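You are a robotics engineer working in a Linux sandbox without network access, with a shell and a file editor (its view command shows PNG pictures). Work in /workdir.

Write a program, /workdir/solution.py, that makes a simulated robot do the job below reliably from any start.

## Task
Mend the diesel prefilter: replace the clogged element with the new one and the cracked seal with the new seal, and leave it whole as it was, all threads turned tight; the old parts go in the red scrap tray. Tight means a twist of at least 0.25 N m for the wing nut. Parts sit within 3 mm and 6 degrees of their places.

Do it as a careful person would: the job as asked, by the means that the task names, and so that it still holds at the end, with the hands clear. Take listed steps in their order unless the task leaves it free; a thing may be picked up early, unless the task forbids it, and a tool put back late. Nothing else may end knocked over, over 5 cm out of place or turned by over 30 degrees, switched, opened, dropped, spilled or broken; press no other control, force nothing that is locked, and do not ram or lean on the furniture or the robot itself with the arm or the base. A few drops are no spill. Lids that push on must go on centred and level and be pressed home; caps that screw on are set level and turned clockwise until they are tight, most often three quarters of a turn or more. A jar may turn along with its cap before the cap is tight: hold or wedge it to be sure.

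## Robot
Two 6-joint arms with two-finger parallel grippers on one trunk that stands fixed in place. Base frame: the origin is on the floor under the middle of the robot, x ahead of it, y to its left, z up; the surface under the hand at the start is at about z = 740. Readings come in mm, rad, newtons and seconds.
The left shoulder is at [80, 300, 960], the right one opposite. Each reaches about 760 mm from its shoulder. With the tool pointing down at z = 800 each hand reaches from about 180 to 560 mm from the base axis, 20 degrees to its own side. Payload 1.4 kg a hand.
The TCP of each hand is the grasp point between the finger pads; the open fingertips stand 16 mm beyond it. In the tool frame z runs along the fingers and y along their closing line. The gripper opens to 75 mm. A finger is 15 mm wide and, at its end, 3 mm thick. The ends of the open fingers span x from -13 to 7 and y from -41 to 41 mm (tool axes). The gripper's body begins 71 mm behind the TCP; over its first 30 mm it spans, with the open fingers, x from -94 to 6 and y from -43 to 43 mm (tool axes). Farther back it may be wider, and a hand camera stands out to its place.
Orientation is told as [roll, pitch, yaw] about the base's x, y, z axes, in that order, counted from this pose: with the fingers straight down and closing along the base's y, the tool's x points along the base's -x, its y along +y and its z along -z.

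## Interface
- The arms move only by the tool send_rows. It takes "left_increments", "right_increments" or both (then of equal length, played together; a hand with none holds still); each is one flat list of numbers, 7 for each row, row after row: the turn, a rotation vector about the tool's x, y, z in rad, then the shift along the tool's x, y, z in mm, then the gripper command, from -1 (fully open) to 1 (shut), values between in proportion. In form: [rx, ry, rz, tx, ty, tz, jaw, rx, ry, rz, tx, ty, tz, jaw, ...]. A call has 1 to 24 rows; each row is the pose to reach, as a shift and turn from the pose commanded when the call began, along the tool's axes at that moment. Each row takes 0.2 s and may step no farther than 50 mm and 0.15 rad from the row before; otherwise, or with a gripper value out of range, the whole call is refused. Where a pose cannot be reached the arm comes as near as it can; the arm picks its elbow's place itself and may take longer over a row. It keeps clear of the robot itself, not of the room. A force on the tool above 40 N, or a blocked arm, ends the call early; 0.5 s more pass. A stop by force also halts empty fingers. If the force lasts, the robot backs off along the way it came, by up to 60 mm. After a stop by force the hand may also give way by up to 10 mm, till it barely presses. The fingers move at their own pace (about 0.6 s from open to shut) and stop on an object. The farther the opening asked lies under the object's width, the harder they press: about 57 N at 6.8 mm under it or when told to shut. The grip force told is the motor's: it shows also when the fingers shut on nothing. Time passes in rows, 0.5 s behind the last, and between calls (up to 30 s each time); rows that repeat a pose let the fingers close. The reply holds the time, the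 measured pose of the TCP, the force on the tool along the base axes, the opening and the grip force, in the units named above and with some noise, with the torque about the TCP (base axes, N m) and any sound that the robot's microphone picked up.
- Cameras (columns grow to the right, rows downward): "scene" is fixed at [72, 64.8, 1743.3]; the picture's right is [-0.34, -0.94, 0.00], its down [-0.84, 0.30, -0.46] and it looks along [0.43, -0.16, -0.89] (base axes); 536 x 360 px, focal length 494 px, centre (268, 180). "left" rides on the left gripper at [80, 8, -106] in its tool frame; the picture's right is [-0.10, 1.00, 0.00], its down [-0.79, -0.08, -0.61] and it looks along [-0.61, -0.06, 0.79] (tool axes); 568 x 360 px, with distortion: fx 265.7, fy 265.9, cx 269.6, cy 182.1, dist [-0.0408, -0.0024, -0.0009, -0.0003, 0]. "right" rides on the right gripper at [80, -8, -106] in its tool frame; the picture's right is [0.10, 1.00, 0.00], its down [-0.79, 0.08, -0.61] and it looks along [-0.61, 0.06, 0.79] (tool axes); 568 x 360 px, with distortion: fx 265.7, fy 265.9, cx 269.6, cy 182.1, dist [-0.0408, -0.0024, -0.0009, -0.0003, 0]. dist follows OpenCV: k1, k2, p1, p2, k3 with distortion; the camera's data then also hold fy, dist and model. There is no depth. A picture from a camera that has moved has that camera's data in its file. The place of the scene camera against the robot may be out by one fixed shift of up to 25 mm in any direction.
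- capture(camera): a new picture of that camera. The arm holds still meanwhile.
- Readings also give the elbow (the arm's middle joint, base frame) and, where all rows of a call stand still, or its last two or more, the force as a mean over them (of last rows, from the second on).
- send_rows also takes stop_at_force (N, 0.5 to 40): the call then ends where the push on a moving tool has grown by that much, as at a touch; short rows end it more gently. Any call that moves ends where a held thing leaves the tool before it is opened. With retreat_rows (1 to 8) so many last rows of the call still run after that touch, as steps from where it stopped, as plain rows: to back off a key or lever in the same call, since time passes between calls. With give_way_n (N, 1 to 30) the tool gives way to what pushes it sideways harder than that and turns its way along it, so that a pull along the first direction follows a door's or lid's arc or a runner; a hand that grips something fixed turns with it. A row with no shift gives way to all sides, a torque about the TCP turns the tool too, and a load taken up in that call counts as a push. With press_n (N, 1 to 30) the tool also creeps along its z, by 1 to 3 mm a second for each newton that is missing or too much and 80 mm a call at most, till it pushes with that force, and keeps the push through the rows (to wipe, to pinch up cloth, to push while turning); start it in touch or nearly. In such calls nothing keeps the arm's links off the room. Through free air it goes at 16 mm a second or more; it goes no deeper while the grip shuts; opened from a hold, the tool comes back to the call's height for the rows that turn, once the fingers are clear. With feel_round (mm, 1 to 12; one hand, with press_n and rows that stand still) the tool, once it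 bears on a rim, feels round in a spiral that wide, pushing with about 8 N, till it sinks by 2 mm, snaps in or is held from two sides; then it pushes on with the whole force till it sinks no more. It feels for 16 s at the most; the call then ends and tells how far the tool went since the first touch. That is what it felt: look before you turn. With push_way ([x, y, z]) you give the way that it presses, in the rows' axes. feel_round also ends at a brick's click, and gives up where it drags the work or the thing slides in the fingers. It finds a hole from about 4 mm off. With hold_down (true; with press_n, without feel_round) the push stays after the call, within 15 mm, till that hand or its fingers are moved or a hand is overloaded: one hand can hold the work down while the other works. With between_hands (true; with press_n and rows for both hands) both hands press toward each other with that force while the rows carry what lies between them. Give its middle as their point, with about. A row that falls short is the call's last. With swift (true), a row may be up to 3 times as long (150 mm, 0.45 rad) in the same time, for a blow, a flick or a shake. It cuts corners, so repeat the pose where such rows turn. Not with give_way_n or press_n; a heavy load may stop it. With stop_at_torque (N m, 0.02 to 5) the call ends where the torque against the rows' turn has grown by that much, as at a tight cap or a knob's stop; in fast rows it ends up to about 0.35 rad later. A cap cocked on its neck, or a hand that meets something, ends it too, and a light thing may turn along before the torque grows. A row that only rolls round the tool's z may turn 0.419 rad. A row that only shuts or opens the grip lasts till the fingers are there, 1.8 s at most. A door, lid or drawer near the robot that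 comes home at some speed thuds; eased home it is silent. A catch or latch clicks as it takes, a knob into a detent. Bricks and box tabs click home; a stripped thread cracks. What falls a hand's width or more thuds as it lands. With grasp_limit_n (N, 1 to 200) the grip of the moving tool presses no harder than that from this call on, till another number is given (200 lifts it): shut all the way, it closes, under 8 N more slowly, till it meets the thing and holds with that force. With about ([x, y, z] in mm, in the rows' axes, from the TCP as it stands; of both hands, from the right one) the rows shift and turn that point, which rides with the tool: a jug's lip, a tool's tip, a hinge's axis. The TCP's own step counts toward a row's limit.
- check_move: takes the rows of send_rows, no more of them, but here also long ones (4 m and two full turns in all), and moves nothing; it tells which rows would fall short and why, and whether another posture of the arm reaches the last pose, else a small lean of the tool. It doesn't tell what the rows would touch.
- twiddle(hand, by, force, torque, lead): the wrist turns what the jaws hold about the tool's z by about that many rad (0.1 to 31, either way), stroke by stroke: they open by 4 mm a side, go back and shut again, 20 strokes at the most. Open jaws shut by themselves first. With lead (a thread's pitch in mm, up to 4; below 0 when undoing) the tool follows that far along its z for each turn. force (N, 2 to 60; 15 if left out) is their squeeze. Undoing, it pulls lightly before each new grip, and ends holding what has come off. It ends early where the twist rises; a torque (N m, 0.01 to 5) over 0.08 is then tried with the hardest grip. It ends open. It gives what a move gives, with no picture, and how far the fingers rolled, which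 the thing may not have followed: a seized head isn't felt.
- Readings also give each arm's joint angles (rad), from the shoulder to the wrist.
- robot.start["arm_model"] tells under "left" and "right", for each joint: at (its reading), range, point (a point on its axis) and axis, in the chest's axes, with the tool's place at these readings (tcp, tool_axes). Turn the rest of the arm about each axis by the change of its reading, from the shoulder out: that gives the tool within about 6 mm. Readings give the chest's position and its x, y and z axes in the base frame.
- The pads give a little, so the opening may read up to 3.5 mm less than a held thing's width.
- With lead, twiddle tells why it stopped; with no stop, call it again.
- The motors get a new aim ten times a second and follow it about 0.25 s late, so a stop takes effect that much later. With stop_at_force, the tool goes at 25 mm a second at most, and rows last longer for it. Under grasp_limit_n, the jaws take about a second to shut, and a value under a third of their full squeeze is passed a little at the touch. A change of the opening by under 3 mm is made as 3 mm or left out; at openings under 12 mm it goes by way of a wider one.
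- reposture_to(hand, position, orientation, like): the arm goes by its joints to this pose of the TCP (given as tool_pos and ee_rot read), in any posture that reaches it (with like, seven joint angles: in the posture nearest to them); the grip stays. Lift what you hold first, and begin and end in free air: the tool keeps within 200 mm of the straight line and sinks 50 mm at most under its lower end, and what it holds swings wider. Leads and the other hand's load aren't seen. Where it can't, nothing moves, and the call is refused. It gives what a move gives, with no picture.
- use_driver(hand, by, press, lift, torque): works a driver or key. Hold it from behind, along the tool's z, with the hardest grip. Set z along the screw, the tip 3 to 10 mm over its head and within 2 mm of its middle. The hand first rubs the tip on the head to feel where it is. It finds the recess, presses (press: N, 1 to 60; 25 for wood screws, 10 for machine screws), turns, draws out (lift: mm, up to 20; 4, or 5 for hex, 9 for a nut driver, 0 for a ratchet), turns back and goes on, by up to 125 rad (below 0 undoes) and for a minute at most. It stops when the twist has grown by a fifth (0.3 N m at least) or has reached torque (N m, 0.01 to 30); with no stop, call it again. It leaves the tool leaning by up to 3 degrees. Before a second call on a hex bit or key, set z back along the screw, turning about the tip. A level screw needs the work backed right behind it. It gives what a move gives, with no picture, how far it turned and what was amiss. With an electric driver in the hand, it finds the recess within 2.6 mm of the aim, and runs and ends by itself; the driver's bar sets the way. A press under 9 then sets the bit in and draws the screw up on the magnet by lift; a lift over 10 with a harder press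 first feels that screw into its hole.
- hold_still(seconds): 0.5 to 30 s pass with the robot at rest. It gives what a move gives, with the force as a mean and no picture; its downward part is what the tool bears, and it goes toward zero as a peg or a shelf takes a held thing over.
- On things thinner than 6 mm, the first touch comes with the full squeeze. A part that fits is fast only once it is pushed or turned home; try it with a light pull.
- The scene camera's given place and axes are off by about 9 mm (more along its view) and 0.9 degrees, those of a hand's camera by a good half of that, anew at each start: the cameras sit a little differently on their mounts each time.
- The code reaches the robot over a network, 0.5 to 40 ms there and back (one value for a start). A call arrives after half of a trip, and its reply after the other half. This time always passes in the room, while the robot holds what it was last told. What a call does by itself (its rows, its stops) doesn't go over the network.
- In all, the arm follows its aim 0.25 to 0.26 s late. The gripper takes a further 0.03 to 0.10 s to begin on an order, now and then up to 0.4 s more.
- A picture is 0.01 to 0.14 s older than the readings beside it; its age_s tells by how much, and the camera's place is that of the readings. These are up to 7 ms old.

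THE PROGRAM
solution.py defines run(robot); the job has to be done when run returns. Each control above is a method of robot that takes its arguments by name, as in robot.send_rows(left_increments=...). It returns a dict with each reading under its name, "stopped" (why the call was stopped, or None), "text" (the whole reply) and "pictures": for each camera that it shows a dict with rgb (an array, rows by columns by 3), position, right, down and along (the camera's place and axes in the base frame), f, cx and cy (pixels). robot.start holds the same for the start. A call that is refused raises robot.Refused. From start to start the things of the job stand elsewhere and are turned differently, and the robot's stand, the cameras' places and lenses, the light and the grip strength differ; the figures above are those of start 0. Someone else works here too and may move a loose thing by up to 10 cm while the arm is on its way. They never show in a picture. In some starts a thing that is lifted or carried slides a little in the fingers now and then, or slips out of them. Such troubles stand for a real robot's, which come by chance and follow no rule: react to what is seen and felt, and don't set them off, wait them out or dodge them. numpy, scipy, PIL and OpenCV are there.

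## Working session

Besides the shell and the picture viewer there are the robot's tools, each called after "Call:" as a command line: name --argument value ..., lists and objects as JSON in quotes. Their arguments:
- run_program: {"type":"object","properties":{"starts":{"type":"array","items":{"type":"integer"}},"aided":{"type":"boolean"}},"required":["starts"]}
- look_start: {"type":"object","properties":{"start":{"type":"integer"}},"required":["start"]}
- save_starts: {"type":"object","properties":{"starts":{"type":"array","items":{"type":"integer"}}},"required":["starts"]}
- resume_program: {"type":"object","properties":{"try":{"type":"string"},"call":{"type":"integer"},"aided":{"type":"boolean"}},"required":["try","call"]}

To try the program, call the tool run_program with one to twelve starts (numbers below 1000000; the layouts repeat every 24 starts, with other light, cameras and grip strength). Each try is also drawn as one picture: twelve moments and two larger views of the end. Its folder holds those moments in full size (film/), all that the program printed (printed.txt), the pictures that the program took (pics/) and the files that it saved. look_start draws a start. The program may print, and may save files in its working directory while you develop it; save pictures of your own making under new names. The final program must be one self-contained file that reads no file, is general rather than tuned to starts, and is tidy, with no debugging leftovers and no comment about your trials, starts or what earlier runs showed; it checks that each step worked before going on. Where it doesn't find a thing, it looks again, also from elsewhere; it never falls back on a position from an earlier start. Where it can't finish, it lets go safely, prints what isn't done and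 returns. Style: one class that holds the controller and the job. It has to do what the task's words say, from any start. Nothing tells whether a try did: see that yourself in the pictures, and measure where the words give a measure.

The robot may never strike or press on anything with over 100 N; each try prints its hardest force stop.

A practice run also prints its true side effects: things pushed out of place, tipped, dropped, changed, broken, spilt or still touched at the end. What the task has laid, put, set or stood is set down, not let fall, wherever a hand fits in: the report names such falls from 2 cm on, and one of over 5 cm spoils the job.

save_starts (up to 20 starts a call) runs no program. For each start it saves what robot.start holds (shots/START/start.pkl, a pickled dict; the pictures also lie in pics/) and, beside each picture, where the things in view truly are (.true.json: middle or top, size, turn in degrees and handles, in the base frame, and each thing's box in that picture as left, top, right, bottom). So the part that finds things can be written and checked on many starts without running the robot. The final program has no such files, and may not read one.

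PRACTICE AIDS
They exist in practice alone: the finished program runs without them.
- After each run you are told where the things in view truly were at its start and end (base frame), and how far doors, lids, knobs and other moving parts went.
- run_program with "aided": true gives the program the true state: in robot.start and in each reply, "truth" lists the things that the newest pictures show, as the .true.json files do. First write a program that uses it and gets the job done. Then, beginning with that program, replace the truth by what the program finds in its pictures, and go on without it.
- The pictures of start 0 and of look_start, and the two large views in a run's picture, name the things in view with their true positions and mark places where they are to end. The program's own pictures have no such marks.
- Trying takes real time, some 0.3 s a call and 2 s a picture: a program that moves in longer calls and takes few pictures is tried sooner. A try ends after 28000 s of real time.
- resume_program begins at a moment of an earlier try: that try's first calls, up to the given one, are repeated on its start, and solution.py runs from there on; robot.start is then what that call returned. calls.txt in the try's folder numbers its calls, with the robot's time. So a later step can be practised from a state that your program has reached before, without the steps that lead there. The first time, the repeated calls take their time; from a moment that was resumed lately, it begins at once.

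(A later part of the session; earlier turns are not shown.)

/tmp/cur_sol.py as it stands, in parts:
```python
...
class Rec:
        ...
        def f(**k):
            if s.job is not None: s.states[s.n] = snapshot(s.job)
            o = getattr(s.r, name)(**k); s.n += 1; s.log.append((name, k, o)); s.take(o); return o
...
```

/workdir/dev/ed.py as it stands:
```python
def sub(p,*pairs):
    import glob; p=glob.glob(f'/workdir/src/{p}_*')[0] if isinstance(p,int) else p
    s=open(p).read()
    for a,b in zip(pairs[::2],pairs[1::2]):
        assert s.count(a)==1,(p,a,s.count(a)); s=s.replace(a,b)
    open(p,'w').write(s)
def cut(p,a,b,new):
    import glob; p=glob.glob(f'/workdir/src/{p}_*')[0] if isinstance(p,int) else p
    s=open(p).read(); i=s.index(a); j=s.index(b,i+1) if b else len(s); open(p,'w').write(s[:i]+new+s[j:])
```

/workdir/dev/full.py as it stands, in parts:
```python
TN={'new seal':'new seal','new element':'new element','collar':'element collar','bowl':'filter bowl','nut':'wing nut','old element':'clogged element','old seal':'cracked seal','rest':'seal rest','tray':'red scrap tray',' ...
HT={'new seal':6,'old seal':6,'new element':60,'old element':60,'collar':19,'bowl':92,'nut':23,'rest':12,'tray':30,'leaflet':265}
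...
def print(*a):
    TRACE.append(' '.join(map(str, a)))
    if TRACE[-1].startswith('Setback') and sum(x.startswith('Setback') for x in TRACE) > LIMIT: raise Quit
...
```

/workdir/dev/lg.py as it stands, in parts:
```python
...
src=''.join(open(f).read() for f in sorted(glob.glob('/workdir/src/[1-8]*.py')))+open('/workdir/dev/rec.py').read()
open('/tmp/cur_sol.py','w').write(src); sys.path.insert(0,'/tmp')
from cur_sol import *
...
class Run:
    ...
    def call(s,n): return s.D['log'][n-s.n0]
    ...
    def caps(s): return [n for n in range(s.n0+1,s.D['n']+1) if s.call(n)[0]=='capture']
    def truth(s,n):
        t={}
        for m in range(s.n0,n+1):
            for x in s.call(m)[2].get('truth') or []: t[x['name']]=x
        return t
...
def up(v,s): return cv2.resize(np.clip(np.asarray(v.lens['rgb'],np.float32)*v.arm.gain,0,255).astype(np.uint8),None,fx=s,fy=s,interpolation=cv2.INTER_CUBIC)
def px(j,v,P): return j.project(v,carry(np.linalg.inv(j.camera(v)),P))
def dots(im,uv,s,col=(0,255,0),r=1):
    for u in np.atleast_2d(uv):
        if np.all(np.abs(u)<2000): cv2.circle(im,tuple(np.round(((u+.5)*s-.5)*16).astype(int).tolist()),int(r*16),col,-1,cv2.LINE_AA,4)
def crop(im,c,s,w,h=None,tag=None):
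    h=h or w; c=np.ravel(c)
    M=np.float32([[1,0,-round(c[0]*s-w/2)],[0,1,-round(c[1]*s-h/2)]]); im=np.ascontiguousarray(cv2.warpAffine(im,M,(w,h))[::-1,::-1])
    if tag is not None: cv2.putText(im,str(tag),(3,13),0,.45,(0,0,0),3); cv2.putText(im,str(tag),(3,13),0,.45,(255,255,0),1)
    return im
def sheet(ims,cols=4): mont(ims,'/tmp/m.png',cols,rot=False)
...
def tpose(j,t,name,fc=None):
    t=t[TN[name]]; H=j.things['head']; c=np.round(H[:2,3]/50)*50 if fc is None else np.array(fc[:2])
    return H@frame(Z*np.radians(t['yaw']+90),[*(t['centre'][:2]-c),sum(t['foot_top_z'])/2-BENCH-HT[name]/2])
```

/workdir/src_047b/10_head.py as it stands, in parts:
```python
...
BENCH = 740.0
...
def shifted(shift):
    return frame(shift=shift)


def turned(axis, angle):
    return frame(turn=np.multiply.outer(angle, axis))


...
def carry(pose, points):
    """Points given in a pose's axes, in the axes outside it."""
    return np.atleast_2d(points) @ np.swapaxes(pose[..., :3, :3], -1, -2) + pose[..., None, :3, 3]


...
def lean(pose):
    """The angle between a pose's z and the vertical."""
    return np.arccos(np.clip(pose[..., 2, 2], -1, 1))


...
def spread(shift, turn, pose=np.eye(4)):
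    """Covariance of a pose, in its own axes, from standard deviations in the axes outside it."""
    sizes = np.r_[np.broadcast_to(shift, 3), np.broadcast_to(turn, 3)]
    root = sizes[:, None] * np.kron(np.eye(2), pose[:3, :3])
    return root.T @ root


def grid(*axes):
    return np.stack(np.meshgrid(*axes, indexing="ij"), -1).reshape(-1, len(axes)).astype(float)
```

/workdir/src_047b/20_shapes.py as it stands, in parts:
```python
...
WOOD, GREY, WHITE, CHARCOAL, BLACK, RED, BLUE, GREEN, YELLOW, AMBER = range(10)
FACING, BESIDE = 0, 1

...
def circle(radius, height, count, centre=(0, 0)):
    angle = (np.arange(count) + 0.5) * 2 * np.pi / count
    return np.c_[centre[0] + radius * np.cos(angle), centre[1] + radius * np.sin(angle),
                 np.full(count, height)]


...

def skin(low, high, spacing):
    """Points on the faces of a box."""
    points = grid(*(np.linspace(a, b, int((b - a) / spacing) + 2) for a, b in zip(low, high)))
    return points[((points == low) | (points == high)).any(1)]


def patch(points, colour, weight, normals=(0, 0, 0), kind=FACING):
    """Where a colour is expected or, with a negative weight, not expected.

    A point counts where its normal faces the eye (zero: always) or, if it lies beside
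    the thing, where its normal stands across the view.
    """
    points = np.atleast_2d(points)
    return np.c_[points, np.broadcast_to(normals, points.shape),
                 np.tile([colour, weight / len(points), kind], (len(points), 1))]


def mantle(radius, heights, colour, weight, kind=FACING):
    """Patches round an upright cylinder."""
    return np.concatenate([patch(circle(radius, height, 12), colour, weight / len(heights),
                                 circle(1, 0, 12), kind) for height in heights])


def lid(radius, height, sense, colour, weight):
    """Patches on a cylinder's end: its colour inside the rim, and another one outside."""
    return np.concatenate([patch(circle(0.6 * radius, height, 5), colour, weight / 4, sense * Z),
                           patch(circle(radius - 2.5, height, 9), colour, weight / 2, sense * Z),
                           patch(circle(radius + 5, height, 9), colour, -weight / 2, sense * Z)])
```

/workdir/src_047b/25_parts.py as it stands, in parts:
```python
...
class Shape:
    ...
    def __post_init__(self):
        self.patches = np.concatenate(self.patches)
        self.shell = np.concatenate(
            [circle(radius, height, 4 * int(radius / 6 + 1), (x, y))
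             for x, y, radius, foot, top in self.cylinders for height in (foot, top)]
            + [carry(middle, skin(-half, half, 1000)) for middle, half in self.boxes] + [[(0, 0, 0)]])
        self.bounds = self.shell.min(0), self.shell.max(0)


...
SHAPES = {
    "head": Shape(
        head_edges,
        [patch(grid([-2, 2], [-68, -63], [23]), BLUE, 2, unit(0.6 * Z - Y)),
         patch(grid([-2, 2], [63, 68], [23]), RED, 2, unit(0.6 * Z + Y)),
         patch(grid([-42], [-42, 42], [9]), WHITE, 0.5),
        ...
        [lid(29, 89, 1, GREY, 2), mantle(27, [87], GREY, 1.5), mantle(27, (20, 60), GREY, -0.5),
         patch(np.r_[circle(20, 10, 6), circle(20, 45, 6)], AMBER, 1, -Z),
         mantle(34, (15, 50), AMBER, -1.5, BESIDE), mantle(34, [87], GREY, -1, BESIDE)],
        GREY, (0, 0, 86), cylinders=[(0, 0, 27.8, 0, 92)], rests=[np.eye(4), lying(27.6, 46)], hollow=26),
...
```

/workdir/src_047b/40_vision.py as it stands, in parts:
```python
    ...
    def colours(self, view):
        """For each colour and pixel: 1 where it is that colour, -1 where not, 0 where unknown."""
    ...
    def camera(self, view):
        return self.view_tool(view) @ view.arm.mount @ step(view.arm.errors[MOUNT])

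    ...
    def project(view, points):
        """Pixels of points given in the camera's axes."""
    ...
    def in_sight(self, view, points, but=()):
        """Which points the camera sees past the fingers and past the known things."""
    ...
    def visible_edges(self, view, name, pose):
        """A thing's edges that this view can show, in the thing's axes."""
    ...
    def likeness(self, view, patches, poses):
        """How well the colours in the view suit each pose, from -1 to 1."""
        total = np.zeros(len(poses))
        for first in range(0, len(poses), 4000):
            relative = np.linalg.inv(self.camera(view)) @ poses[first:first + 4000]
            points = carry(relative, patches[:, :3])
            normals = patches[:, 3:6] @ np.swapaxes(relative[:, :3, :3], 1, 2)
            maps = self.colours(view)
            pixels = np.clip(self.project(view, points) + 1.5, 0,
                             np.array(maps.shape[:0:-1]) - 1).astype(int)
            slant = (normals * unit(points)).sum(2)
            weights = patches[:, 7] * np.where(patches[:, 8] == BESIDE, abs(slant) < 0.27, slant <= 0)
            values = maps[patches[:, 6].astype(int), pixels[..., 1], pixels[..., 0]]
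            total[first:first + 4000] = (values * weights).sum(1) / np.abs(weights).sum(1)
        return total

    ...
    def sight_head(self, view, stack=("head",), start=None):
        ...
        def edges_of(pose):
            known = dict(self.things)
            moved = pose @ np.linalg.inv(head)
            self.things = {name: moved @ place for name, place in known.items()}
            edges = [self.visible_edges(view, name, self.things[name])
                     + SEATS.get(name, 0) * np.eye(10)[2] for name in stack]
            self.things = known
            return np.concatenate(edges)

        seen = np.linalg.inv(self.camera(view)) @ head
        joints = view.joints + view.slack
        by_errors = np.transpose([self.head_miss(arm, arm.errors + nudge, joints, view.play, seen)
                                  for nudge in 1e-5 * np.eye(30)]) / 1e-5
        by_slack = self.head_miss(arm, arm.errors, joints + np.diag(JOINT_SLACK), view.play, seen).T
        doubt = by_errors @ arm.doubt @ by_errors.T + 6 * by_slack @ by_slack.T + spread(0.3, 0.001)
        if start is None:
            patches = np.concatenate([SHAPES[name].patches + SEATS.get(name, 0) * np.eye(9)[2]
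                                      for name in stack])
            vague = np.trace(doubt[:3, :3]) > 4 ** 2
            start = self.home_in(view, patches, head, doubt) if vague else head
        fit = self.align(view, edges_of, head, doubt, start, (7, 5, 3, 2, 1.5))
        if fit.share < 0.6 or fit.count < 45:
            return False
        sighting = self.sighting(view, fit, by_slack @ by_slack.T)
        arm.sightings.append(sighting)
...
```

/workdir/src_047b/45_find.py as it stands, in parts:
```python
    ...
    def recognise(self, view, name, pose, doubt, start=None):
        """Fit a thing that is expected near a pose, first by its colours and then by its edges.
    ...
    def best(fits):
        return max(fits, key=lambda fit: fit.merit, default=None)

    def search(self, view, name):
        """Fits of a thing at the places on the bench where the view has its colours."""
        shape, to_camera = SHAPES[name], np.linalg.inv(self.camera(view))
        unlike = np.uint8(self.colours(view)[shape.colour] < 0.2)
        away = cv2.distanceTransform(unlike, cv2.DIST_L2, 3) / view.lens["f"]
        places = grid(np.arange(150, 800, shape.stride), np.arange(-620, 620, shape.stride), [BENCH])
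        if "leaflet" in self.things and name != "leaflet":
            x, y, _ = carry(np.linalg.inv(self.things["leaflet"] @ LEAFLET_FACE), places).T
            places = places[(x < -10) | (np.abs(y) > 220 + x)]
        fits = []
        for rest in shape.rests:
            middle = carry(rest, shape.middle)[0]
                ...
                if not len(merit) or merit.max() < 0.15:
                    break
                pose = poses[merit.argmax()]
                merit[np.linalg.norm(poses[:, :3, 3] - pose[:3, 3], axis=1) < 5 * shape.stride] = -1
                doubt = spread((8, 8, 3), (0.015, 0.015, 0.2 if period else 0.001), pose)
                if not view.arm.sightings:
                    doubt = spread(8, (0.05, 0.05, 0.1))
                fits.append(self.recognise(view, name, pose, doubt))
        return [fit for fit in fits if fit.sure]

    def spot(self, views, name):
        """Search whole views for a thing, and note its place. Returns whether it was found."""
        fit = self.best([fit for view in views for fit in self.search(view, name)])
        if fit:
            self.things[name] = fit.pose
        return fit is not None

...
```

```bash
cd /workdir; f(){ echo "#### $1 $2"; sed -n "/== STEP $2/,/== STEP/p" runs/049_start$1/trace.txt | grep -v -E 'head (left|right)|spot .* False' | sed 's/  */ /g' | cut -c1-${4:-135} | tail -n +${5:-2} | head -$3; }; f 166 collar 14 170 5; f 167 nut 14; f 167 collar 22 135 6; f 168 nut 16; f 170 bowl 16 135 6; f 170 collar 14 230 6
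```

```text
#### 166 collar
290 t567 load collar [0.34 0.88 58] change 1.3 1 open 23.3 at [-146.6 52.1 64.6] lean 0 err [-1.6 0.1 0.1] tilt 0
291 t569 TIP collar ang 0.7
Setback: the collar was tipped out
295 t576 spot collar True at [-73.6 -44.2 8.8] lean 0 err [ 1.4 -3.2 -0.7] tilt 0
298 t581 measure collar True [0.85 0.94 72] at [-72.5 -41.7 8.9] lean 0 err [ 2.5 -0.7 -0.6] tilt 0
298 t581 PICK collar left grip 0 cost 4.5
301 t588 measure collar True [0.81 0.88 76] at [-74.7 -41. 9.4] lean 0 err [ 0.3 -0. -0.1] tilt 0
305 t594 picked 23.0
309 t604 load collar [0.44 0.89 64] change 3.5 2 open 23.0 at [-144.7 47.7 65.3] lean 3 err [-0.7 -0.3 0.8] tilt 2
316 t612 settle FAILED [ 21.77 -25.39 40.16]
Setback: row 1 steps farther than a row can; nothing moved
Setback: row 1 steps farther than a row can; nothing moved
Setback: row 1 steps farther than a row can; nothing moved
Not done collar
#### 167 nut
104 t188 load nut [0.66 0.95 60] change 0.4 0 open 44.8 at [ -61.6 -180.1 55.7] lean 0 err [-0.6 -0.1 1.7] tilt 1 yawerr 1
105 t190 TIP nut ang 1.0
Setback: the nut was tipped out
144 t257 spot nut True at [ -71.4 -137.2 9.6] lean 90 err [-0.4 0.8 0.6] tilt 90 yawerr -33
147 t261 measure nut True [0.73 0.74 37] at [ -71.6 -138.4 11.2] lean 90 err [-0.6 -0.4 2.2] tilt 90 yawerr -35
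147 t261 PICK nut right grip 11 cost 9.6
150 t267 measure nut True [0.86 0.66 43] at [ -71.2 -141.1 15.9] lean 90 err [-0.2 -3.1 6.9] tilt 90 yawerr -32
154 t272 picked 44.8
157 t277 load nut [0.73 0.92 60] change 1.2 3 open 44.8 at [ -56.2 -179.9 50.3] lean 93 err [-3.2 -0.9 4.3] tilt 91 yawerr -2
159 t280 let go nut off [-1.2 -0.6 4.8] F [-3.7 -0.9 11.8]
166 t286 measure nut True [0.89 0.88 57] at [ -56.7 -176.8 11.8] lean 91 err [-1.7 -0.8 2.8] tilt 90 yawerr -14
166 t286 PICK nut right grip 6 cost 11.9
169 t290 measure nut True [0.64 0.67 34] at [ -56.3 -177.6 10.9] lean 98 err [-1.3 -1.6 1.9] tilt 90 yawerr -3
174 t295 settle FAILED [4.83 0.99 9.47]
#### 167 collar
433 t733 TIP collar ang 0.6
Setback: the collar was tipped out
437 t741 spot collar True at [-116.7 144.1 16. ] lean 107 err [-0.7 0.1 1.5] tilt 107
440 t745 measure collar True [0.84 0.96 53] at [-116.9 143.8 16.3] lean 107 err [-0.9 -0.2 1.8] tilt 107
440 t745 PICK collar right grip 8 cost 8.6
443 t750 measure collar True [0.84 0.95 62] at [-115.8 143.9 16.1] lean 108 err [ 0.2 -0.1 1.6] tilt 107
447 t755 picked 32.5
450 t760 load collar [0.67 0.73 46] change 1.2 2 open 32.5 at [-135.3 150.8 60.1] lean 88 err [-0.3 -0.2 1.1] tilt 89
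452 t762 let go collar off [ 0.2 -0.2 0.8] F [2. 1.7 2.9]
459 t769 measure collar True [0.85 0.95 62] at [-132.3 154.7 16.1] lean 108 err [-0.3 -0.3 1.6] tilt 107
459 t769 PICK collar right grip 8 cost 8.6
462 t773 measure collar True [0.85 0.92 60] at [-131.6 154.2 15.9] lean 108 err [ 0.4 -0.8 1.4] tilt 107
467 t779 picked 32.5
470 t783 load collar [0.70 0.79 50] change 0.8 0 open 32.5 at [-134.4 152.3 61. ] lean 90 err [-0.4 0.3 2. ] tilt 89
472 t785 let go collar off [-0.4 -0. 1.5] F [-0.3 -2. 4.7]
479 t792 measure collar True [0.88 0.95 62] at [-133.6 155.7 15.7] lean 109 err [-0.6 0.7 1.2] tilt 107
479 t792 PICK collar right grip 8 cost 8.6
482 t796 measure collar True [0.85 0.92 60] at [-133.1 155.2 15.5] lean 109 err [-0.1 0.2 1. ] tilt 107
486 t801 picked 32.5
489 t805 load collar [0.70 0.78 49] change 0.9 0 open 32.5 at [-134.2 151.6 60.8] lean 90 err [-0.2 0.6 1.3] tilt 88
491 t807 let go collar off [-0.7 -0.6 1. ] F [-0.1 -2.7 5.7]
498 t814 measure collar True [0.87 0.95 62] at [-134. 154.7 15.6] lean 108 err [0. 0.7 1.1] tilt 107
#### 168 nut
119 t198 load nut [0.71 0.97 62] change 0.7 1 open 45.0 at [-161.4 13.4 55.3] lean 0 err [ 0.6 1.4 -0.2] tilt 0 yawerr 1
120 t201 TIP nut ang 0.9
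Setback: the nut was tipped out
124 t207 spot nut True at [-162.9 27.3 9.4] lean 90 err [0.1 0.3 0.4] tilt 90 yawerr -19
127 t210 measure nut True [0.84 0.79 41] at [-161.3 28. 10. ] lean 90 err [1.7 1. 1. ] tilt 90 yawerr -19
127 t210 PICK nut right grip 6 cost 6.0
130 t216 measure nut True [0.75 0.90 45] at [-163.5 29.7 10.5] lean 98 err [-0.5 2.7 1.5] tilt 90 yawerr -25
135 t221 settle FAILED [1.95 1.83 9.13]
Setback: the fingers did not get hold of the nut
142 t235 measure nut False [0.62 0.33 15] at [-163.5 29.7 10.5] lean 98 err [-5.5 19.7 1.5] tilt 90 yawerr -75
142 t235 spot nut True at [-156.9 11. 10.4] lean 90 err [1.1 1. 1.4] tilt 90 yawerr 64
145 t240 measure nut True [0.90 0.83 45] at [-156.5 12.1 10.6] lean 90 err [1.5 2.1 1.6] tilt 90 yawerr 64
145 t240 PICK nut right grip 9 cost 12.7
148 t246 measure nut True [0.83 0.94 58] at [-157.6 11.1 11.7] lean 90 err [0.4 1.1 2.7] tilt 90 yawerr 13
152 t251 picked 45.0
155 t257 load nut [0.39 0.98 62] change 1.6 0 open 45.0 at [-161.3 6.8 49.3] lean 90 err [1.7 0.8 1.3] tilt 90 yawerr -23
#### 170 bowl
127 t236 TIP bowl ang 1.0
Setback: the bowl was tipped out
166 t303 spot bowl True at [-172.4 -169.6 27.8] lean 90 err [-2.4 -3.6 -0.2] tilt 90
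169 t308 measure bowl True [0.81 0.82 87] at [-171.5 -169. 27.9] lean 89 err [-1.5 -3. -0.1] tilt 90
169 t308 PICK bowl right grip 12 cost 14.1
174 t320 measure bowl False [0.63 0.32 41] at [-171.5 -169. 27.9] lean 89 err [-1.5 -3. -0.1] tilt 90
Setback: the bowl or something near it has moved
177 t324 measure bowl True [0.49 0.82 107] at [-171.6 -166.4 28.4] lean 89 err [-1.6 -0.4 0.4] tilt 90
177 t324 PICK bowl right grip 12 cost 14.2
180 t327 measure bowl False [0.59 0.37 48] at [-171.6 -166.4 28.4] lean 89 err [-1.6 -0.4 0.4] tilt 90
Setback: the bowl or something near it has moved
183 t330 measure bowl True [0.48 0.80 104] at [-171.3 -166.2 28.4] lean 89 err [-1.3 -0.2 0.4] tilt 90
183 t330 PICK bowl right grip 12 cost 14.6
186 t333 measure bowl False [0.60 0.35 45] at [-171.3 -166.2 28.4] lean 89 err [-1.3 -0.2 0.4] tilt 90
Setback: the bowl or something near it has moved
Not done bowl
#### 170 collar
203 t364 TIP collar ang 0.8
Setback: the collar was tipped out
207 t370 spot collar True at [-209.3 -32.8 9.1] lean 180
210 t375 measure collar True [0.81 0.89 54] at [-209.6 -34.1 9. ] lean 180
210 t375 PICK collar left grip 10 cost 12.0
213 t381 measure collar True [0.56 1.00 51] at [-209.9 -31.1 9.1] lean 180
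214 t382 !! stopped in row 3 (left hand): the arm was blocked; the commanded pose is now the @ pick/lower/glide
Setback: a move was stopped: stopped in row 3 (left hand): the arm was blocked; the commanded pose is now the measured one
220 t391 measure collar True [0.78 0.85 53] at [-209.9 -33.9 8.9] lean 180
220 t391 PICK collar left grip 10 cost 13.6
223 t398 measure collar True [0.56 1.00 51] at [-209.4 -31.5 9. ] lean 180
227 t404 picked 32.9
231 t412 load collar [0.22 0.67 34] change 0.6 1 open 32.9 at [-167.6 81.5 60.3] lean 108 err [ 0.4 -1.5 0.3] tilt 109
233 t414 let go collar off [ 1. 0.2 -0.9] F [-1. 1.5 6. ]
```

```bash
cd /workdir/dev; python v9.py '049_*' bowl 4 2>&1 | tail -20
```

```text
165 165 d406 False [-142.  106.   20.] lean 0/90 [0.57 0.48 41] 2.3s
165 174 d337 True [-1. -1. -0.] lean 90/90 [0.62 0.62 68] 1.1s
165 177 d270 True [-1. -1. -0.] lean 89/90 [0.42 0.69 90] 1.2s
166 134 d351 False [ 65. -99.   1.] lean 90/90 [0.88 0.32 34] 2.1s
166 170 d351 False [104.  33.  18.] lean 0/90 [0.50 0.51 44] 2.3s
166 182 d336 False [ 52. -77.   1.] lean 90/90 [0.87 0.38 41] 2.1s
166 185 d373 False [125.  56.  15.] lean 0/90 [0.56 0.44 38] 3.0s
167 279 d345 False [ 27. 220.  18.] lean 0/90 [0.53 0.51 44] 1.4s
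167 305 d363 False [ 25. 142.  18.] lean 0/90 [0.54 0.51 44] 2.6s
167 315 d323 False [-140.   -5.   -1.] lean 90/90 [0.71 0.07 8] 1.1s
167 324 d345 False [ 40. 187.  18.] lean 0/90 [0.52 0.43 37] 1.4s
170 177 d273 False [ 89. 102.  16.] lean 0/90 [0.53 0.51 44] 1.6s
170 183 d269 True [114. 116.  14.] lean 1/90 [0.47 0.71 62] 1.5s
171 162 d348 False [ 45. 277.  17.] lean 0/90 [0.52 0.53 46] 1.5s
171 189 d331 True [ 40. 195.  18.] lean 0/90 [0.50 0.60 52] 2.0s
171 208 d347 True [-0. -1.  0.] lean 90/90 [0.60 0.92 100] 1.0s
171 211 d272 True [ 1. -1.  0.] lean 90/90 [0.56 0.82 107] 1.0s
```

View /tmp/m.png

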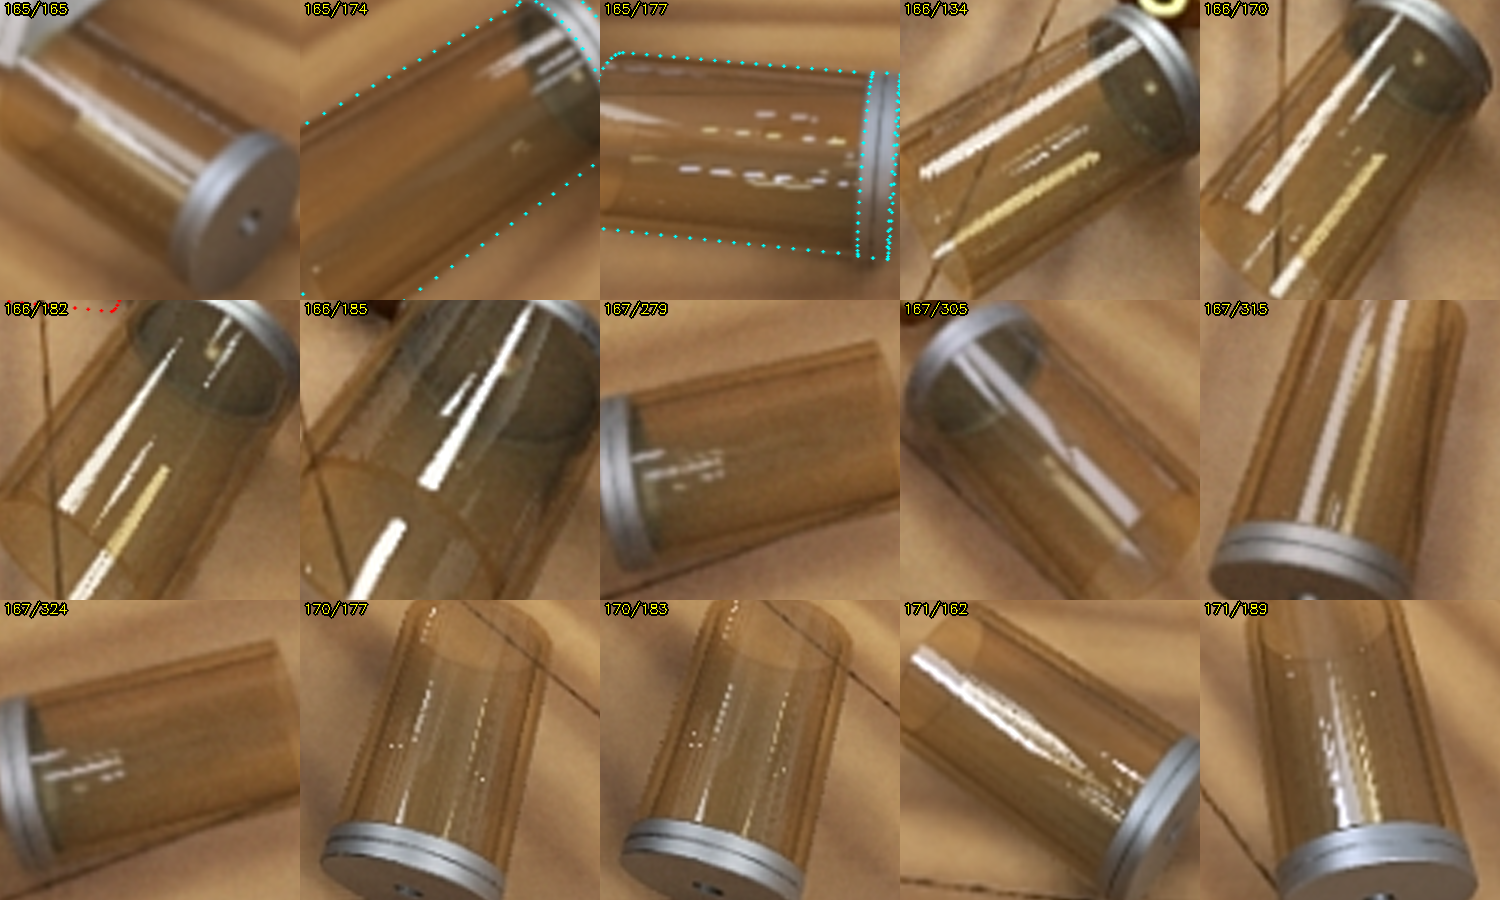

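```bash
cd /workdir/dev; cat > /tmp/e.py <<'E'
from ed import *
sub(25,'''        self.shell = np.concatenate(
            [circle(radius, height, 4 * int(radius / 6 + 1), (x, y))
             for x, y, radius, foot, top in self.cylinders for height in (foot, top)]
            + [carry(middle, skin(-half, half, 1000)) for middle, half in self.boxes] + [[(0, 0, 0)]])
''','''        self.hulls = [np.concatenate([circle(radius, height, 4 * int(radius / 6 + 1), (x, y))
                                      for height in (foot, top)])
                      for x, y, radius, foot, top in self.cylinders]
        self.hulls += [carry(middle, grid(*zip(-half, half))) for middle, half in self.boxes]
        self.shell = np.concatenate(self.hulls)
''')
cut(20,'def skin(','def patch(','')
sub(45,'''    def search(self, view, name):
        """Fits of a thing at the places on the bench where the view has its colours."""
        shape, to_camera = SHAPES[name], np.linalg.inv(self.camera(view))
''','''    def unexplained(self, view, name):
        """The view without the colours of those known things that look like this one."""
        free = np.ones(view.clear.shape, np.uint8)
        for other, pose in self.things.items():
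            if other != name and SHAPES[name].colour in SHAPES[other].patches[:, 6]:
                for hull in SHAPES[other].hulls:
                    pixels = self.project(view, carry(np.linalg.inv(self.camera(view)) @ pose, hull))
                    cv2.fillConvexPoly(free, cv2.convexHull(np.round(pixels).astype(np.int32)), 0)
        return SimpleNamespace(**{**vars(view), "colours": self.colours(view) * np.pad(free, 1)})

    def search(self, view, name):
        """Fits of a thing at the places on the bench where the view has its colours."""
        view = self.unexplained(view, name)
        shape, to_camera = SHAPES[name], np.linalg.inv(self.camera(view))
''','''        return [fit for fit in fits if fit.sure]''','''        return [fit for fit in fits if fit.sure or (fit.likeness > 0.5 and fit.merit > 0.66)]''')
E
python /tmp/e.py 2>&1 || PYTHONPATH=$PYTHONPATH:. python /tmp/e.py; grep -n 'skin' ../src/*.py
cat > v9.py <<'E'
# spot fallen parts offline: v9.py PATTERN name count [mintilt]
from ds import *
ims=[]; res=[]
for d in sorted(glob.glob(f'/workdir/runs/{sys.argv[1]}')):
  R=Run(d.split('/')[-1]); fc=R.truth(R.n0)['filter bowl']['centre']; k=sys.argv[2]; cnt=0; seen=[]
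  for n in R.caps():
    T={x['name']:x for x in R.call(n)[2].get('truth') or []}; t=T.get(TN[k])
    if not t or t['tilt']<(int(sys.argv[4]) if len(sys.argv)>4 else 40) or cnt>=int(sys.argv[3]) or n<55: continue
    j,v=R.view(n); m=carry(tpose(j,T,k,fc),HT[k]/2*Z)[0]; uv=px(j,v,m)[0]; eye=j.camera(v)[:3,3]; dist=np.linalg.norm(eye-m)
    if v.arm.load or dist>420 or m[2]>BENCH+50 or not j.in_sight(v,m+circle(HT[k]/2+10,0,8),[k]).all() or any(np.linalg.norm(eye-e)<40 for e in seen): continue
    seen.append(eye); j.things.pop(k,0); F=[]; rec=j.recognise; j.recognise=lambda *a,**kw:(F.append(rec(*a,**kw)),F[-1])[1]; t0=time.time()
    ok=j.spot([v],k); E=lambda f:carry(f.pose,HT[k]/2*Z)[0]-m; f=min(F,key=lambda f:abs(f.pose-j.things[k]).max()) if ok else j.best(F); cnt+=1; s=dist/(120 if HT[k]>50 else 60); im=up(v,s)
    good=ok and np.linalg.norm(E(f))<14; res.append('good' if good else 'wrong' if ok else 'miss'); Q=lambda f:'%s lean %.0f [%.2f %.2f %d %.2f]'%(E(f).round(),np.degrees(lean(f.pose)),f.likeness,f.share,f.count,f.merit)
    if not good:
      if f: g=min(F,key=lambda f:np.linalg.norm(E(f))); dots(im,px(j,v,carry(g.pose,j.visible_edges(v,k,g.pose)[:,:3])),s,(255,0,0),1.2); print(d[-3:],n,'d%.0f'%dist,ok,Q(f),'| nearest',Q(g),t['tilt'])
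      ims.append(crop(im,uv,s,250,250,tag=f'{d[-3:]}/{n}'))
print({r:res.count(r) for r in set(res)})
if ims: sheet(ims[:12],6)
E
python v9.py '049_*' bowl 6 2>&1 | tail -20
```

```text
Traceback (most recent call last):
  File "/tmp/e.py", line 1, in <module>
    from ed import *
ModuleNotFoundError: No module named 'ed'
165 165 d406 False [ 232. -189.   20.] lean 1 [0.36 0.29 36 0.40] | nearest [-34.  12.  -1.] lean 90 [0.35 0.19 18 0.31] 90
166 134 d351 False [-91.  -1.  -0.] lean 90 [0.79 0.04 5 0.40] | nearest [-78.  24.  -1.] lean 90 [0.30 0.11 12 0.20] 90
166 170 d351 False [-86. -42.   1.] lean 90 [0.69 0.13 17 0.42] | nearest [-86. -42.   1.] lean 90 [0.69 0.13 17 0.42] 90
166 182 d336 False [-91. -63.   0.] lean 90 [0.70 0.08 9 0.39] | nearest [-89. -31.  19.] lean 0 [0.46 0.09 8 0.27] 90
166 185 d373 False [ -63. -316.    0.] lean 90 [0.76 0.06 6 0.40] | nearest [ 14. -53.   1.] lean 92 [0.23 0.28 37 0.32] 90
166 213 d298 False [-105.  356.   18.] lean 0 [0.47 0.31 41 0.50] | nearest [-86.   6.  18.] lean 0 [0.43 0.10 9 0.27] 90
166 216 d368 False [-10.  21.   1.] lean 90 [0.54 0.30 32 0.48] | nearest [-10.  21.   1.] lean 90 [0.54 0.30 32 0.48] 90
167 279 d345 False [-121. -224.   -1.] lean 90 [0.72 0.15 16 0.45] | nearest [-119. -149.    0.] lean 90 [0.70 0.16 17 0.45] 90
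167 305 d363 False [ 405. -131.   18.] lean 0 [0.47 0.22 29 0.40] | nearest [-103.   11.    1.] lean 90 [0.40 0.10 13 0.24] 90
167 315 d323 False [-140.   -5.   -1.] lean 90 [0.71 0.07 8 0.39] | nearest [-132.  -47.   -1.] lean 90 [0.55 0.10 11 0.33] 90
167 359 d369 False [  10. -239.   18.] lean 0 [0.54 0.28 37 0.50] | nearest [-38. -14.  -2.] lean 90 [0.27 0.20 21 0.27] 90
167 384 d336 False [-176. -155.   19.] lean 0 [0.48 0.16 14 0.34] | nearest [-112.  -44.   -1.] lean 90 [0.14 0.28 30 0.26] 90
167 413 d420 False [-41.  44.  17.] lean 0 [0.29 0.38 33 0.45] | nearest [-39. -10.  -1.] lean 90 [0.20 0.26 28 0.30] 90
170 177 d273 False [-49. -39.  -1.] lean 90 [0.80 0.15 14 0.49] | nearest [-45.  15.  -2.] lean 90 [0.74 0.10 11 0.42] 90
{'good': 6, 'miss': 14}
```

```bash
cd /workdir/dev; cat > /tmp/a.py <<'E'
import sys; sys.path.insert(0,'/workdir/dev')
from ds import *
ims=[]; k='bowl'
for r,ns in (('165',[165]),('166',[134,170,213]),('167',[279,305,315]),('170',[177])):
  R=Run('049_start'+r); fc=R.truth(R.n0)['filter bowl']['centre']
  for n in ns:
    T=R.truth(n); j,v=R.view(n); m=carry(tpose(j,T,k,fc),HT[k]/2*Z)[0]; j.things.pop(k,0); u=j.unexplained(v,k)
    P=shifted([*m[:2],BENCH])@turned(Z,np.arange(0,6.28,.1))@SHAPES[k].rests[1]; L=j.likeness(u,SHAPES[k].patches,P); p=P[L.argmax()]
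    f=j.recognise(u,k,p,spread((8,8,3),(.015,.015,.2),p)); print(r,n,'like %.2f'%L.max(),(carry(f.pose,46*Z)[0]-m).round(),'[%.2f %.2f %d]'%(f.likeness,f.share,f.count), v.arm.gain)
    if n in (134,279,177):
        C=u.colours[:,1:-1,1:-1]; ims+=[up(v,1)[::-1,::-1].copy(),np.uint8(127+127*np.dstack([C[AMBER],C[GREY],C[GREY]]))[::-1,::-1].copy()]
sheet(ims,2)
E
python /tmp/a.py
```

```text
165 165 like 0.38 [-2. -1. -1.] [0.38 0.71 92] [0.98 1.03 1.17]
166 134 like 0.47 [ 0. -2. -1.] [0.50 0.85 93] [1.04 1.1  1.14]
166 170 like 0.50 [-1. -2. -1.] [0.53 0.86 95] [1.03 1.08 1.11]
166 213 like 0.44 [0. 2. 0.] [0.49 0.86 112] [1.06 1.11 1.2 ]
167 279 like 0.67 [-2. -2. -0.] [0.65 0.83 88] [0.94 0.9  0.95]
167 305 like 0.43 [-0. -2. -0.] [0.34 0.62 68] [0.93 0.91 1.  ]
167 315 like 0.14 [-1. -2. -0.] [0.24 0.76 99] [0.92 0.87 0.89]
170 177 like 0.41 [-1. -0. -1.] [0.42 0.65 85] [0.92 0.94 0.98]
```

View /tmp/m.png

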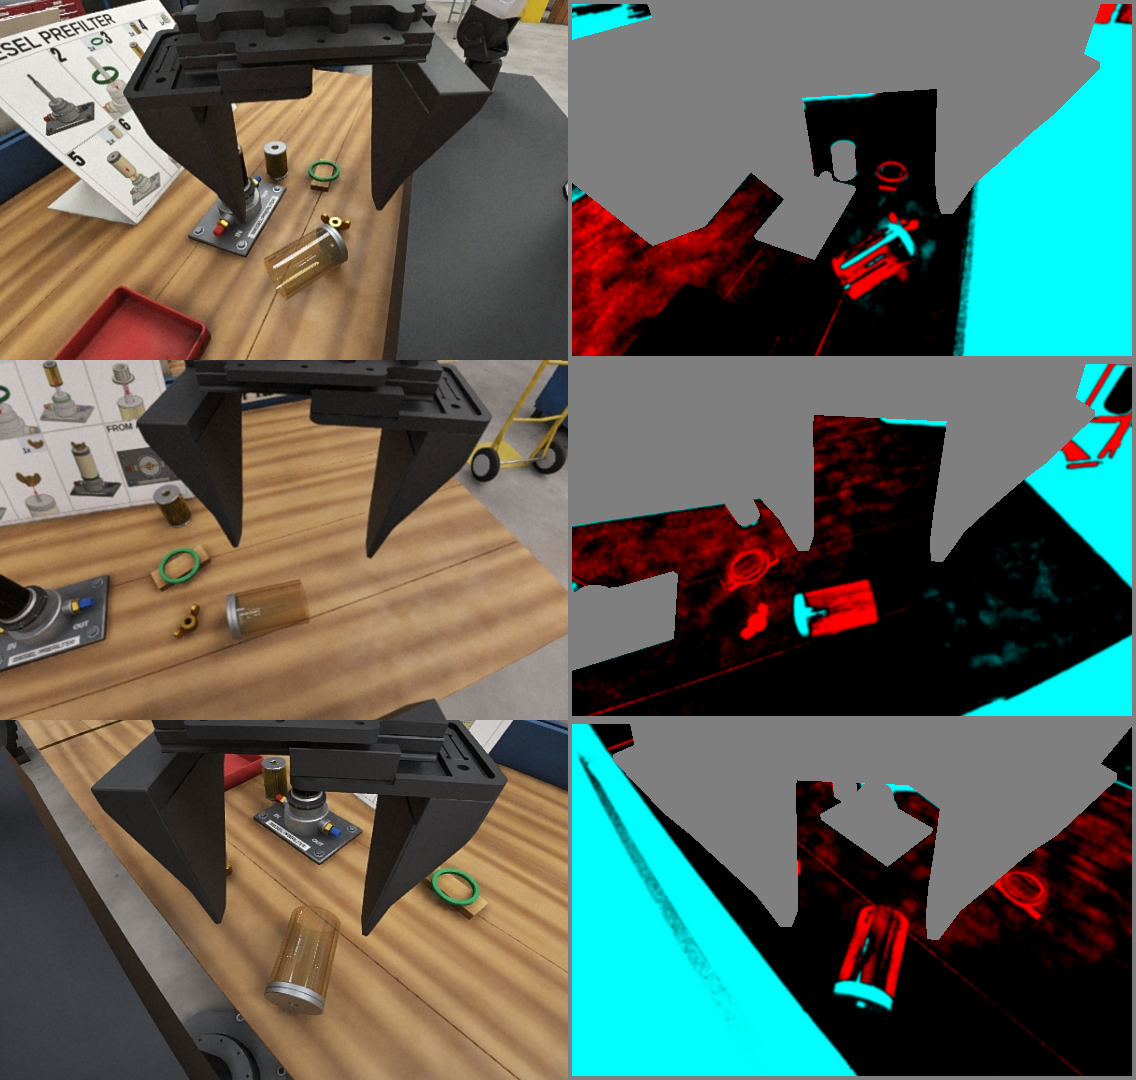

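```bash
cd /workdir/dev; cat > /tmp/e.py <<'E'
import sys; sys.path.insert(0,'/workdir/dev')
from ed import *
sub(20,'FACING, BESIDE = 0, 1','FACING, SQUARELY, BESIDE, NOT_SQUARELY = (-1, 0), (-1, -0.45), (-0.27, 0.27), (-0.6, 1)',
'''def patch(points, colour, weight, normals=(0, 0, 0), kind=FACING):''','''def patch(points, colour, weight, normals=(0, 0, 0), slants=FACING):''',
'''    A point counts where its normal faces the eye (zero: always) or, if it lies beside
    the thing, where its normal stands across the view.
''','''    A point counts only while the cosine between its normal and the ray lies within the slants.
''','[colour, weight / len(points), kind]','[colour, weight / len(points), *slants]',
'weight, kind=FACING):\n    """Patches round','weight, slants=FACING):\n    """Patches round','circle(1, 0, 12), kind)','circle(1, 0, 12), slants)',
'''    return np.concatenate([patch(circle(0.6 * radius, height, 5), colour, weight / 4, sense * Z),
                           patch(circle(radius - 2.5, height, 9), colour, weight / 2, sense * Z),
                           patch(circle(radius + 5, height, 9), colour, -weight / 2, sense * Z)])''',
'''    return np.r_[patch(circle(0.6 * radius, height, 5), colour, weight / 4, sense * Z),
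                 patch(circle(radius - 2.5, height, 9), colour, weight / 2, sense * Z),
                 patch(circle(radius + 5, height, 9), colour, -weight / 2, sense * Z, SQUARELY)]''')
sub(25,'''         patch(np.r_[circle(20, 10, 6), circle(20, 45, 6)], AMBER, 1, -Z),
         mantle(34, (15, 50), AMBER, -1.5, BESIDE), mantle(34, [87], GREY, -1, BESIDE)],''',
'''         patch(np.r_[circle(23, 12, 8), circle(23, 45, 8)], AMBER, 2, Z, NOT_SQUARELY),
         patch(circle(15, 125, 6), GREY, -1, Z, NOT_SQUARELY),
         mantle(34, (15, 50), AMBER, -1.5, BESIDE), mantle(34, [87], GREY, -1.5, BESIDE)],''')
sub(40,'patches[:, 7] * np.where(patches[:, 8] == BESIDE, abs(slant) < 0.27, slant <= 0)','patches[:, 7] * (slant >= patches[:, 8]) * (slant <= patches[:, 9])','np.eye(9)[2]','np.eye(10)[2]')
E
python /tmp/e.py; (python v9.py '049_*' bowl 8 > /tmp/o1 2>&1 &  python v9.py '049_*' nut 7 > /tmp/o2 2>&1; wait); cat /tmp/o1 /tmp/o2
```

```text
Traceback (most recent call last):
  File "/workdir/dev/v9.py", line 9, in <module>
    j,v=R.view(n); m=carry(tpose(j,T,k,fc),HT[k]/2*Z)[0]; uv=px(j,v,m)[0]; eye=j.camera(v)[:3,3]; dist=np.linalg.norm(eye-m)
        ~~~~~~^^^
  File "/workdir/dev/lg.py", line 18, in view
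    j=s.job(n if after else n-1); name,k,o=s.call(n); j.robot=SimpleNamespace(capture=lambda **k:o)
  File "/workdir/dev/lg.py", line 10, in job
    def job(s,n): return restore({k:v for k,v in s.D['states'][n].items() if k!='surveys'}|{'reading':{k:v for k,v in s.D['states'][n]['reading'].items() if k!='pictures'}},None)
                         ^^^^^^^
NameError: name 'restore' is not defined
167 112 d397 False [195. -41.   1.] lean 90 [0.18 0.74 14 0.55] | nearest [ 1. -4.  2.] lean 0 [0.56 0.31 22 0.50] 90
167 134 d405 False [-9.  1. -1.] lean 90 [0.31 0.55 26 0.58] | nearest [-1. -2.  0.] lean 90 [0.27 0.45 28 0.49] 90
{'good': 18, 'miss': 2}
```

```bash
cd /workdir/dev; sed -i "s#open('/tmp/cur_sol.py','w').write(src);#import os; open(f'/tmp/cs{os.getpid()}','w').write(src); os.replace(f'/tmp/cs{os.getpid()}','/tmp/cur_sol.py');#" lg.py; ( (python v9.py '049_*' collar 7 0; python v9.py '049_*' 'new element' 5) > /tmp/o2 2>&1 &  python v9.py '049_*' bowl 8 > /tmp/o1 2>&1; wait); cat /tmp/o1 /tmp/o2
```

```text
165 165 d406 False [20. -7. -0.] lean 90 [0.42 0.41 35 0.54] | nearest [20. -7. -0.] lean 90 [0.42 0.41 35 0.54] 90
165 177 d270 False [-4. -2. -2.] lean 89 [0.48 0.45 58 0.62] | nearest [-0. -1.  1.] lean 90 [0.31 0.28 31 0.38] 90
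166 185 d373 True [-41. -79.  -3.] lean 91 [0.43 0.73 63 0.85] | nearest [13. 20. 15.] lean 1 [0.36 0.43 37 0.51] 90
166 213 d298 False [-155.  -87.   -0.] lean 90 [0.49 0.12 10 0.31] | nearest [-82.  22.  17.] lean 0 [0.21 0.16 14 0.20] 90
166 216 d368 False [-12.  20.   3.] lean 90 [0.33 0.33 35 0.41] | nearest [-2. -3. 17.] lean 0 [0.24 0.26 34 0.32] 90
166 259 d300 False [-164.   59.   -2.] lean 90 [0.38 0.21 18 0.33] | nearest [-112.  -33.   17.] lean 0 [0.38 0.09 8 0.23] 90
167 305 d363 True [12. 81. -2.] lean 90 [0.43 0.69 59 0.78] | nearest [59. 43. -1.] lean 90 [0.36 0.44 38 0.54] 90
167 315 d323 True [ 7. 82.  2.] lean 90 [0.34 0.76 41 0.79] | nearest [ -3. -24.  -0.] lean 90 [0.43 0.38 42 0.53] 90
167 384 d336 False [ 3. -6. -4.] lean 91 [0.64 0.38 50 0.63] | nearest [ 3. -6. -4.] lean 91 [0.64 0.38 50 0.63] 90
170 177 d273 False [-136.  -43.   -1.] lean 90 [0.49 0.31 18 0.45] | nearest [-107.    8.   19.] lean 0 [0.38 0.24 15 0.34] 90
171 189 d331 False [-32. -26.  18.] lean 0 [0.36 0.35 22 0.44] | nearest [-32. -26.  18.] lean 0 [0.36 0.35 22 0.44] 90
{'wrong': 3, 'good': 11, 'miss': 8}
{'good': 39}
165 272 d259 False [ 2. -3. -3.] lean 90 [0.56 0.41 33 0.61] | nearest [ 2. -3. -3.] lean 90 [0.56 0.41 33 0.61] 90
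169 294 d313 False [-53.  76.  -1.] lean 90 [0.31 0.33 20 0.39] | nearest [  2. -11.   0.] lean 90 [0.29 0.22 18 0.28] 90
169 312 d152 False [-10.  -7.   3.] lean 90 [0.41 0.35 27 0.46] | nearest [-8. -5. -2.] lean 90 [0.34 0.31 23 0.40] 90
169 329 d271 False [-1. -0. -3.] lean 90 [0.17 0.74 61 0.74] | nearest [-1. -0. -3.] lean 90 [0.17 0.74 61 0.74] 90
171 352 d184 False [15. -4.  5.] lean 90 [0.41 0.53 36 0.61] | nearest [ 2. -2. -5.] lean 90 [0.32 0.40 33 0.46] 90
172 204 d395 False [ 2. -0.  1.] lean 90 [0.49 0.49 39 0.65] | nearest [2. 0. 2.] lean 90 [0.11 0.50 41 0.46] 90
172 226 d244 False [ 4. -4. -0.] lean 90 [0.54 0.39 31 0.58] | nearest [ 4. -4. -0.] lean 90 [0.54 0.39 31 0.58] 90
172 231 d268 False [62. 96.  1.] lean 90 [0.43 0.69 20 0.70] | nearest [10.  8. -1.] lean 90 [0.40 0.54 44 0.66] 90
{'miss': 8, 'good': 10}
```

```bash
cd /workdir/dev; cat > /tmp/a.py <<'E'
import sys; sys.path.insert(0,'/workdir/dev')
from ds import *
ims=[]; k=sys.argv[1]; A,B=(AMBER,GREY) if k=='bowl' else (YELLOW,GREY)
for a in sys.argv[2:]:
    r,n=a.split('/'); n=int(n); R=Run('049_start'+r); fc=R.truth(R.n0)['filter bowl']['centre']
    T=R.truth(n); j,v=R.view(n); m=carry(tpose(j,T,k,fc),HT[k]/2*Z)[0]; j.things.pop(k,0); u=j.unexplained(v,k); S=SHAPES[k]
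    P=shifted([*m[:2],BENCH])@turned(Z,np.arange(0,6.28,.05))@S.rests[1]; L=j.likeness(u,S.patches,P); p=P[L.argmax()]
    f=j.recognise(u,k,p,spread((8,8,3),(.015,.015,.2),p),p); print(r,n,'like %.2f'%L.max(),(carry(f.pose,HT[k]/2*Z)[0]-m).round(),'[%.2f %.2f %d]'%(f.likeness,f.share,f.count))
    dist=np.linalg.norm(j.camera(v)[:3,3]-m); s=dist/(160 if k=='bowl' else 110); uv=px(j,v,m)[0]; im=up(v,s); dots(im,px(j,v,carry(f.pose,j.visible_edges(v,k,f.pose)[:,:3])),s,(0,255,255),1)
    C=u.colours[:,1:-1,1:-1]; ims+=[crop(im,uv,s,250,tag=a),crop(cv2.resize(np.uint8(127+127*np.dstack([C[A],C[B],C[B]])),None,fx=s,fy=s),uv,s,250)]
sheet(ims,6)
E
python /tmp/a.py bowl 165/165 165/177 166/185 166/213 166/259 167/305 167/315 170/177 171/189
```

```text
165 165 like 0.34 [-2. -1. -1.] [0.28 0.70 91]
165 177 like 0.45 [-1. -1. -0.] [0.44 0.69 90]
166 185 like 0.41 [-2. -2. -0.] [0.41 0.88 97]
166 213 like 0.40 [0. 2. 0.] [0.45 0.86 112]
166 259 like 0.24 [0. 1. 0.] [0.34 0.75 92]
167 305 like 0.46 [-0. -2. -1.] [0.42 0.62 68]
167 315 like 0.28 [ 2. -3. -1.] [0.23 0.16 17]
170 177 like 0.47 [-2. -0.  0.] [0.42 0.82 106]
171 189 like 0.35 [-0.  0.  1.] [0.36 0.92 119]
```

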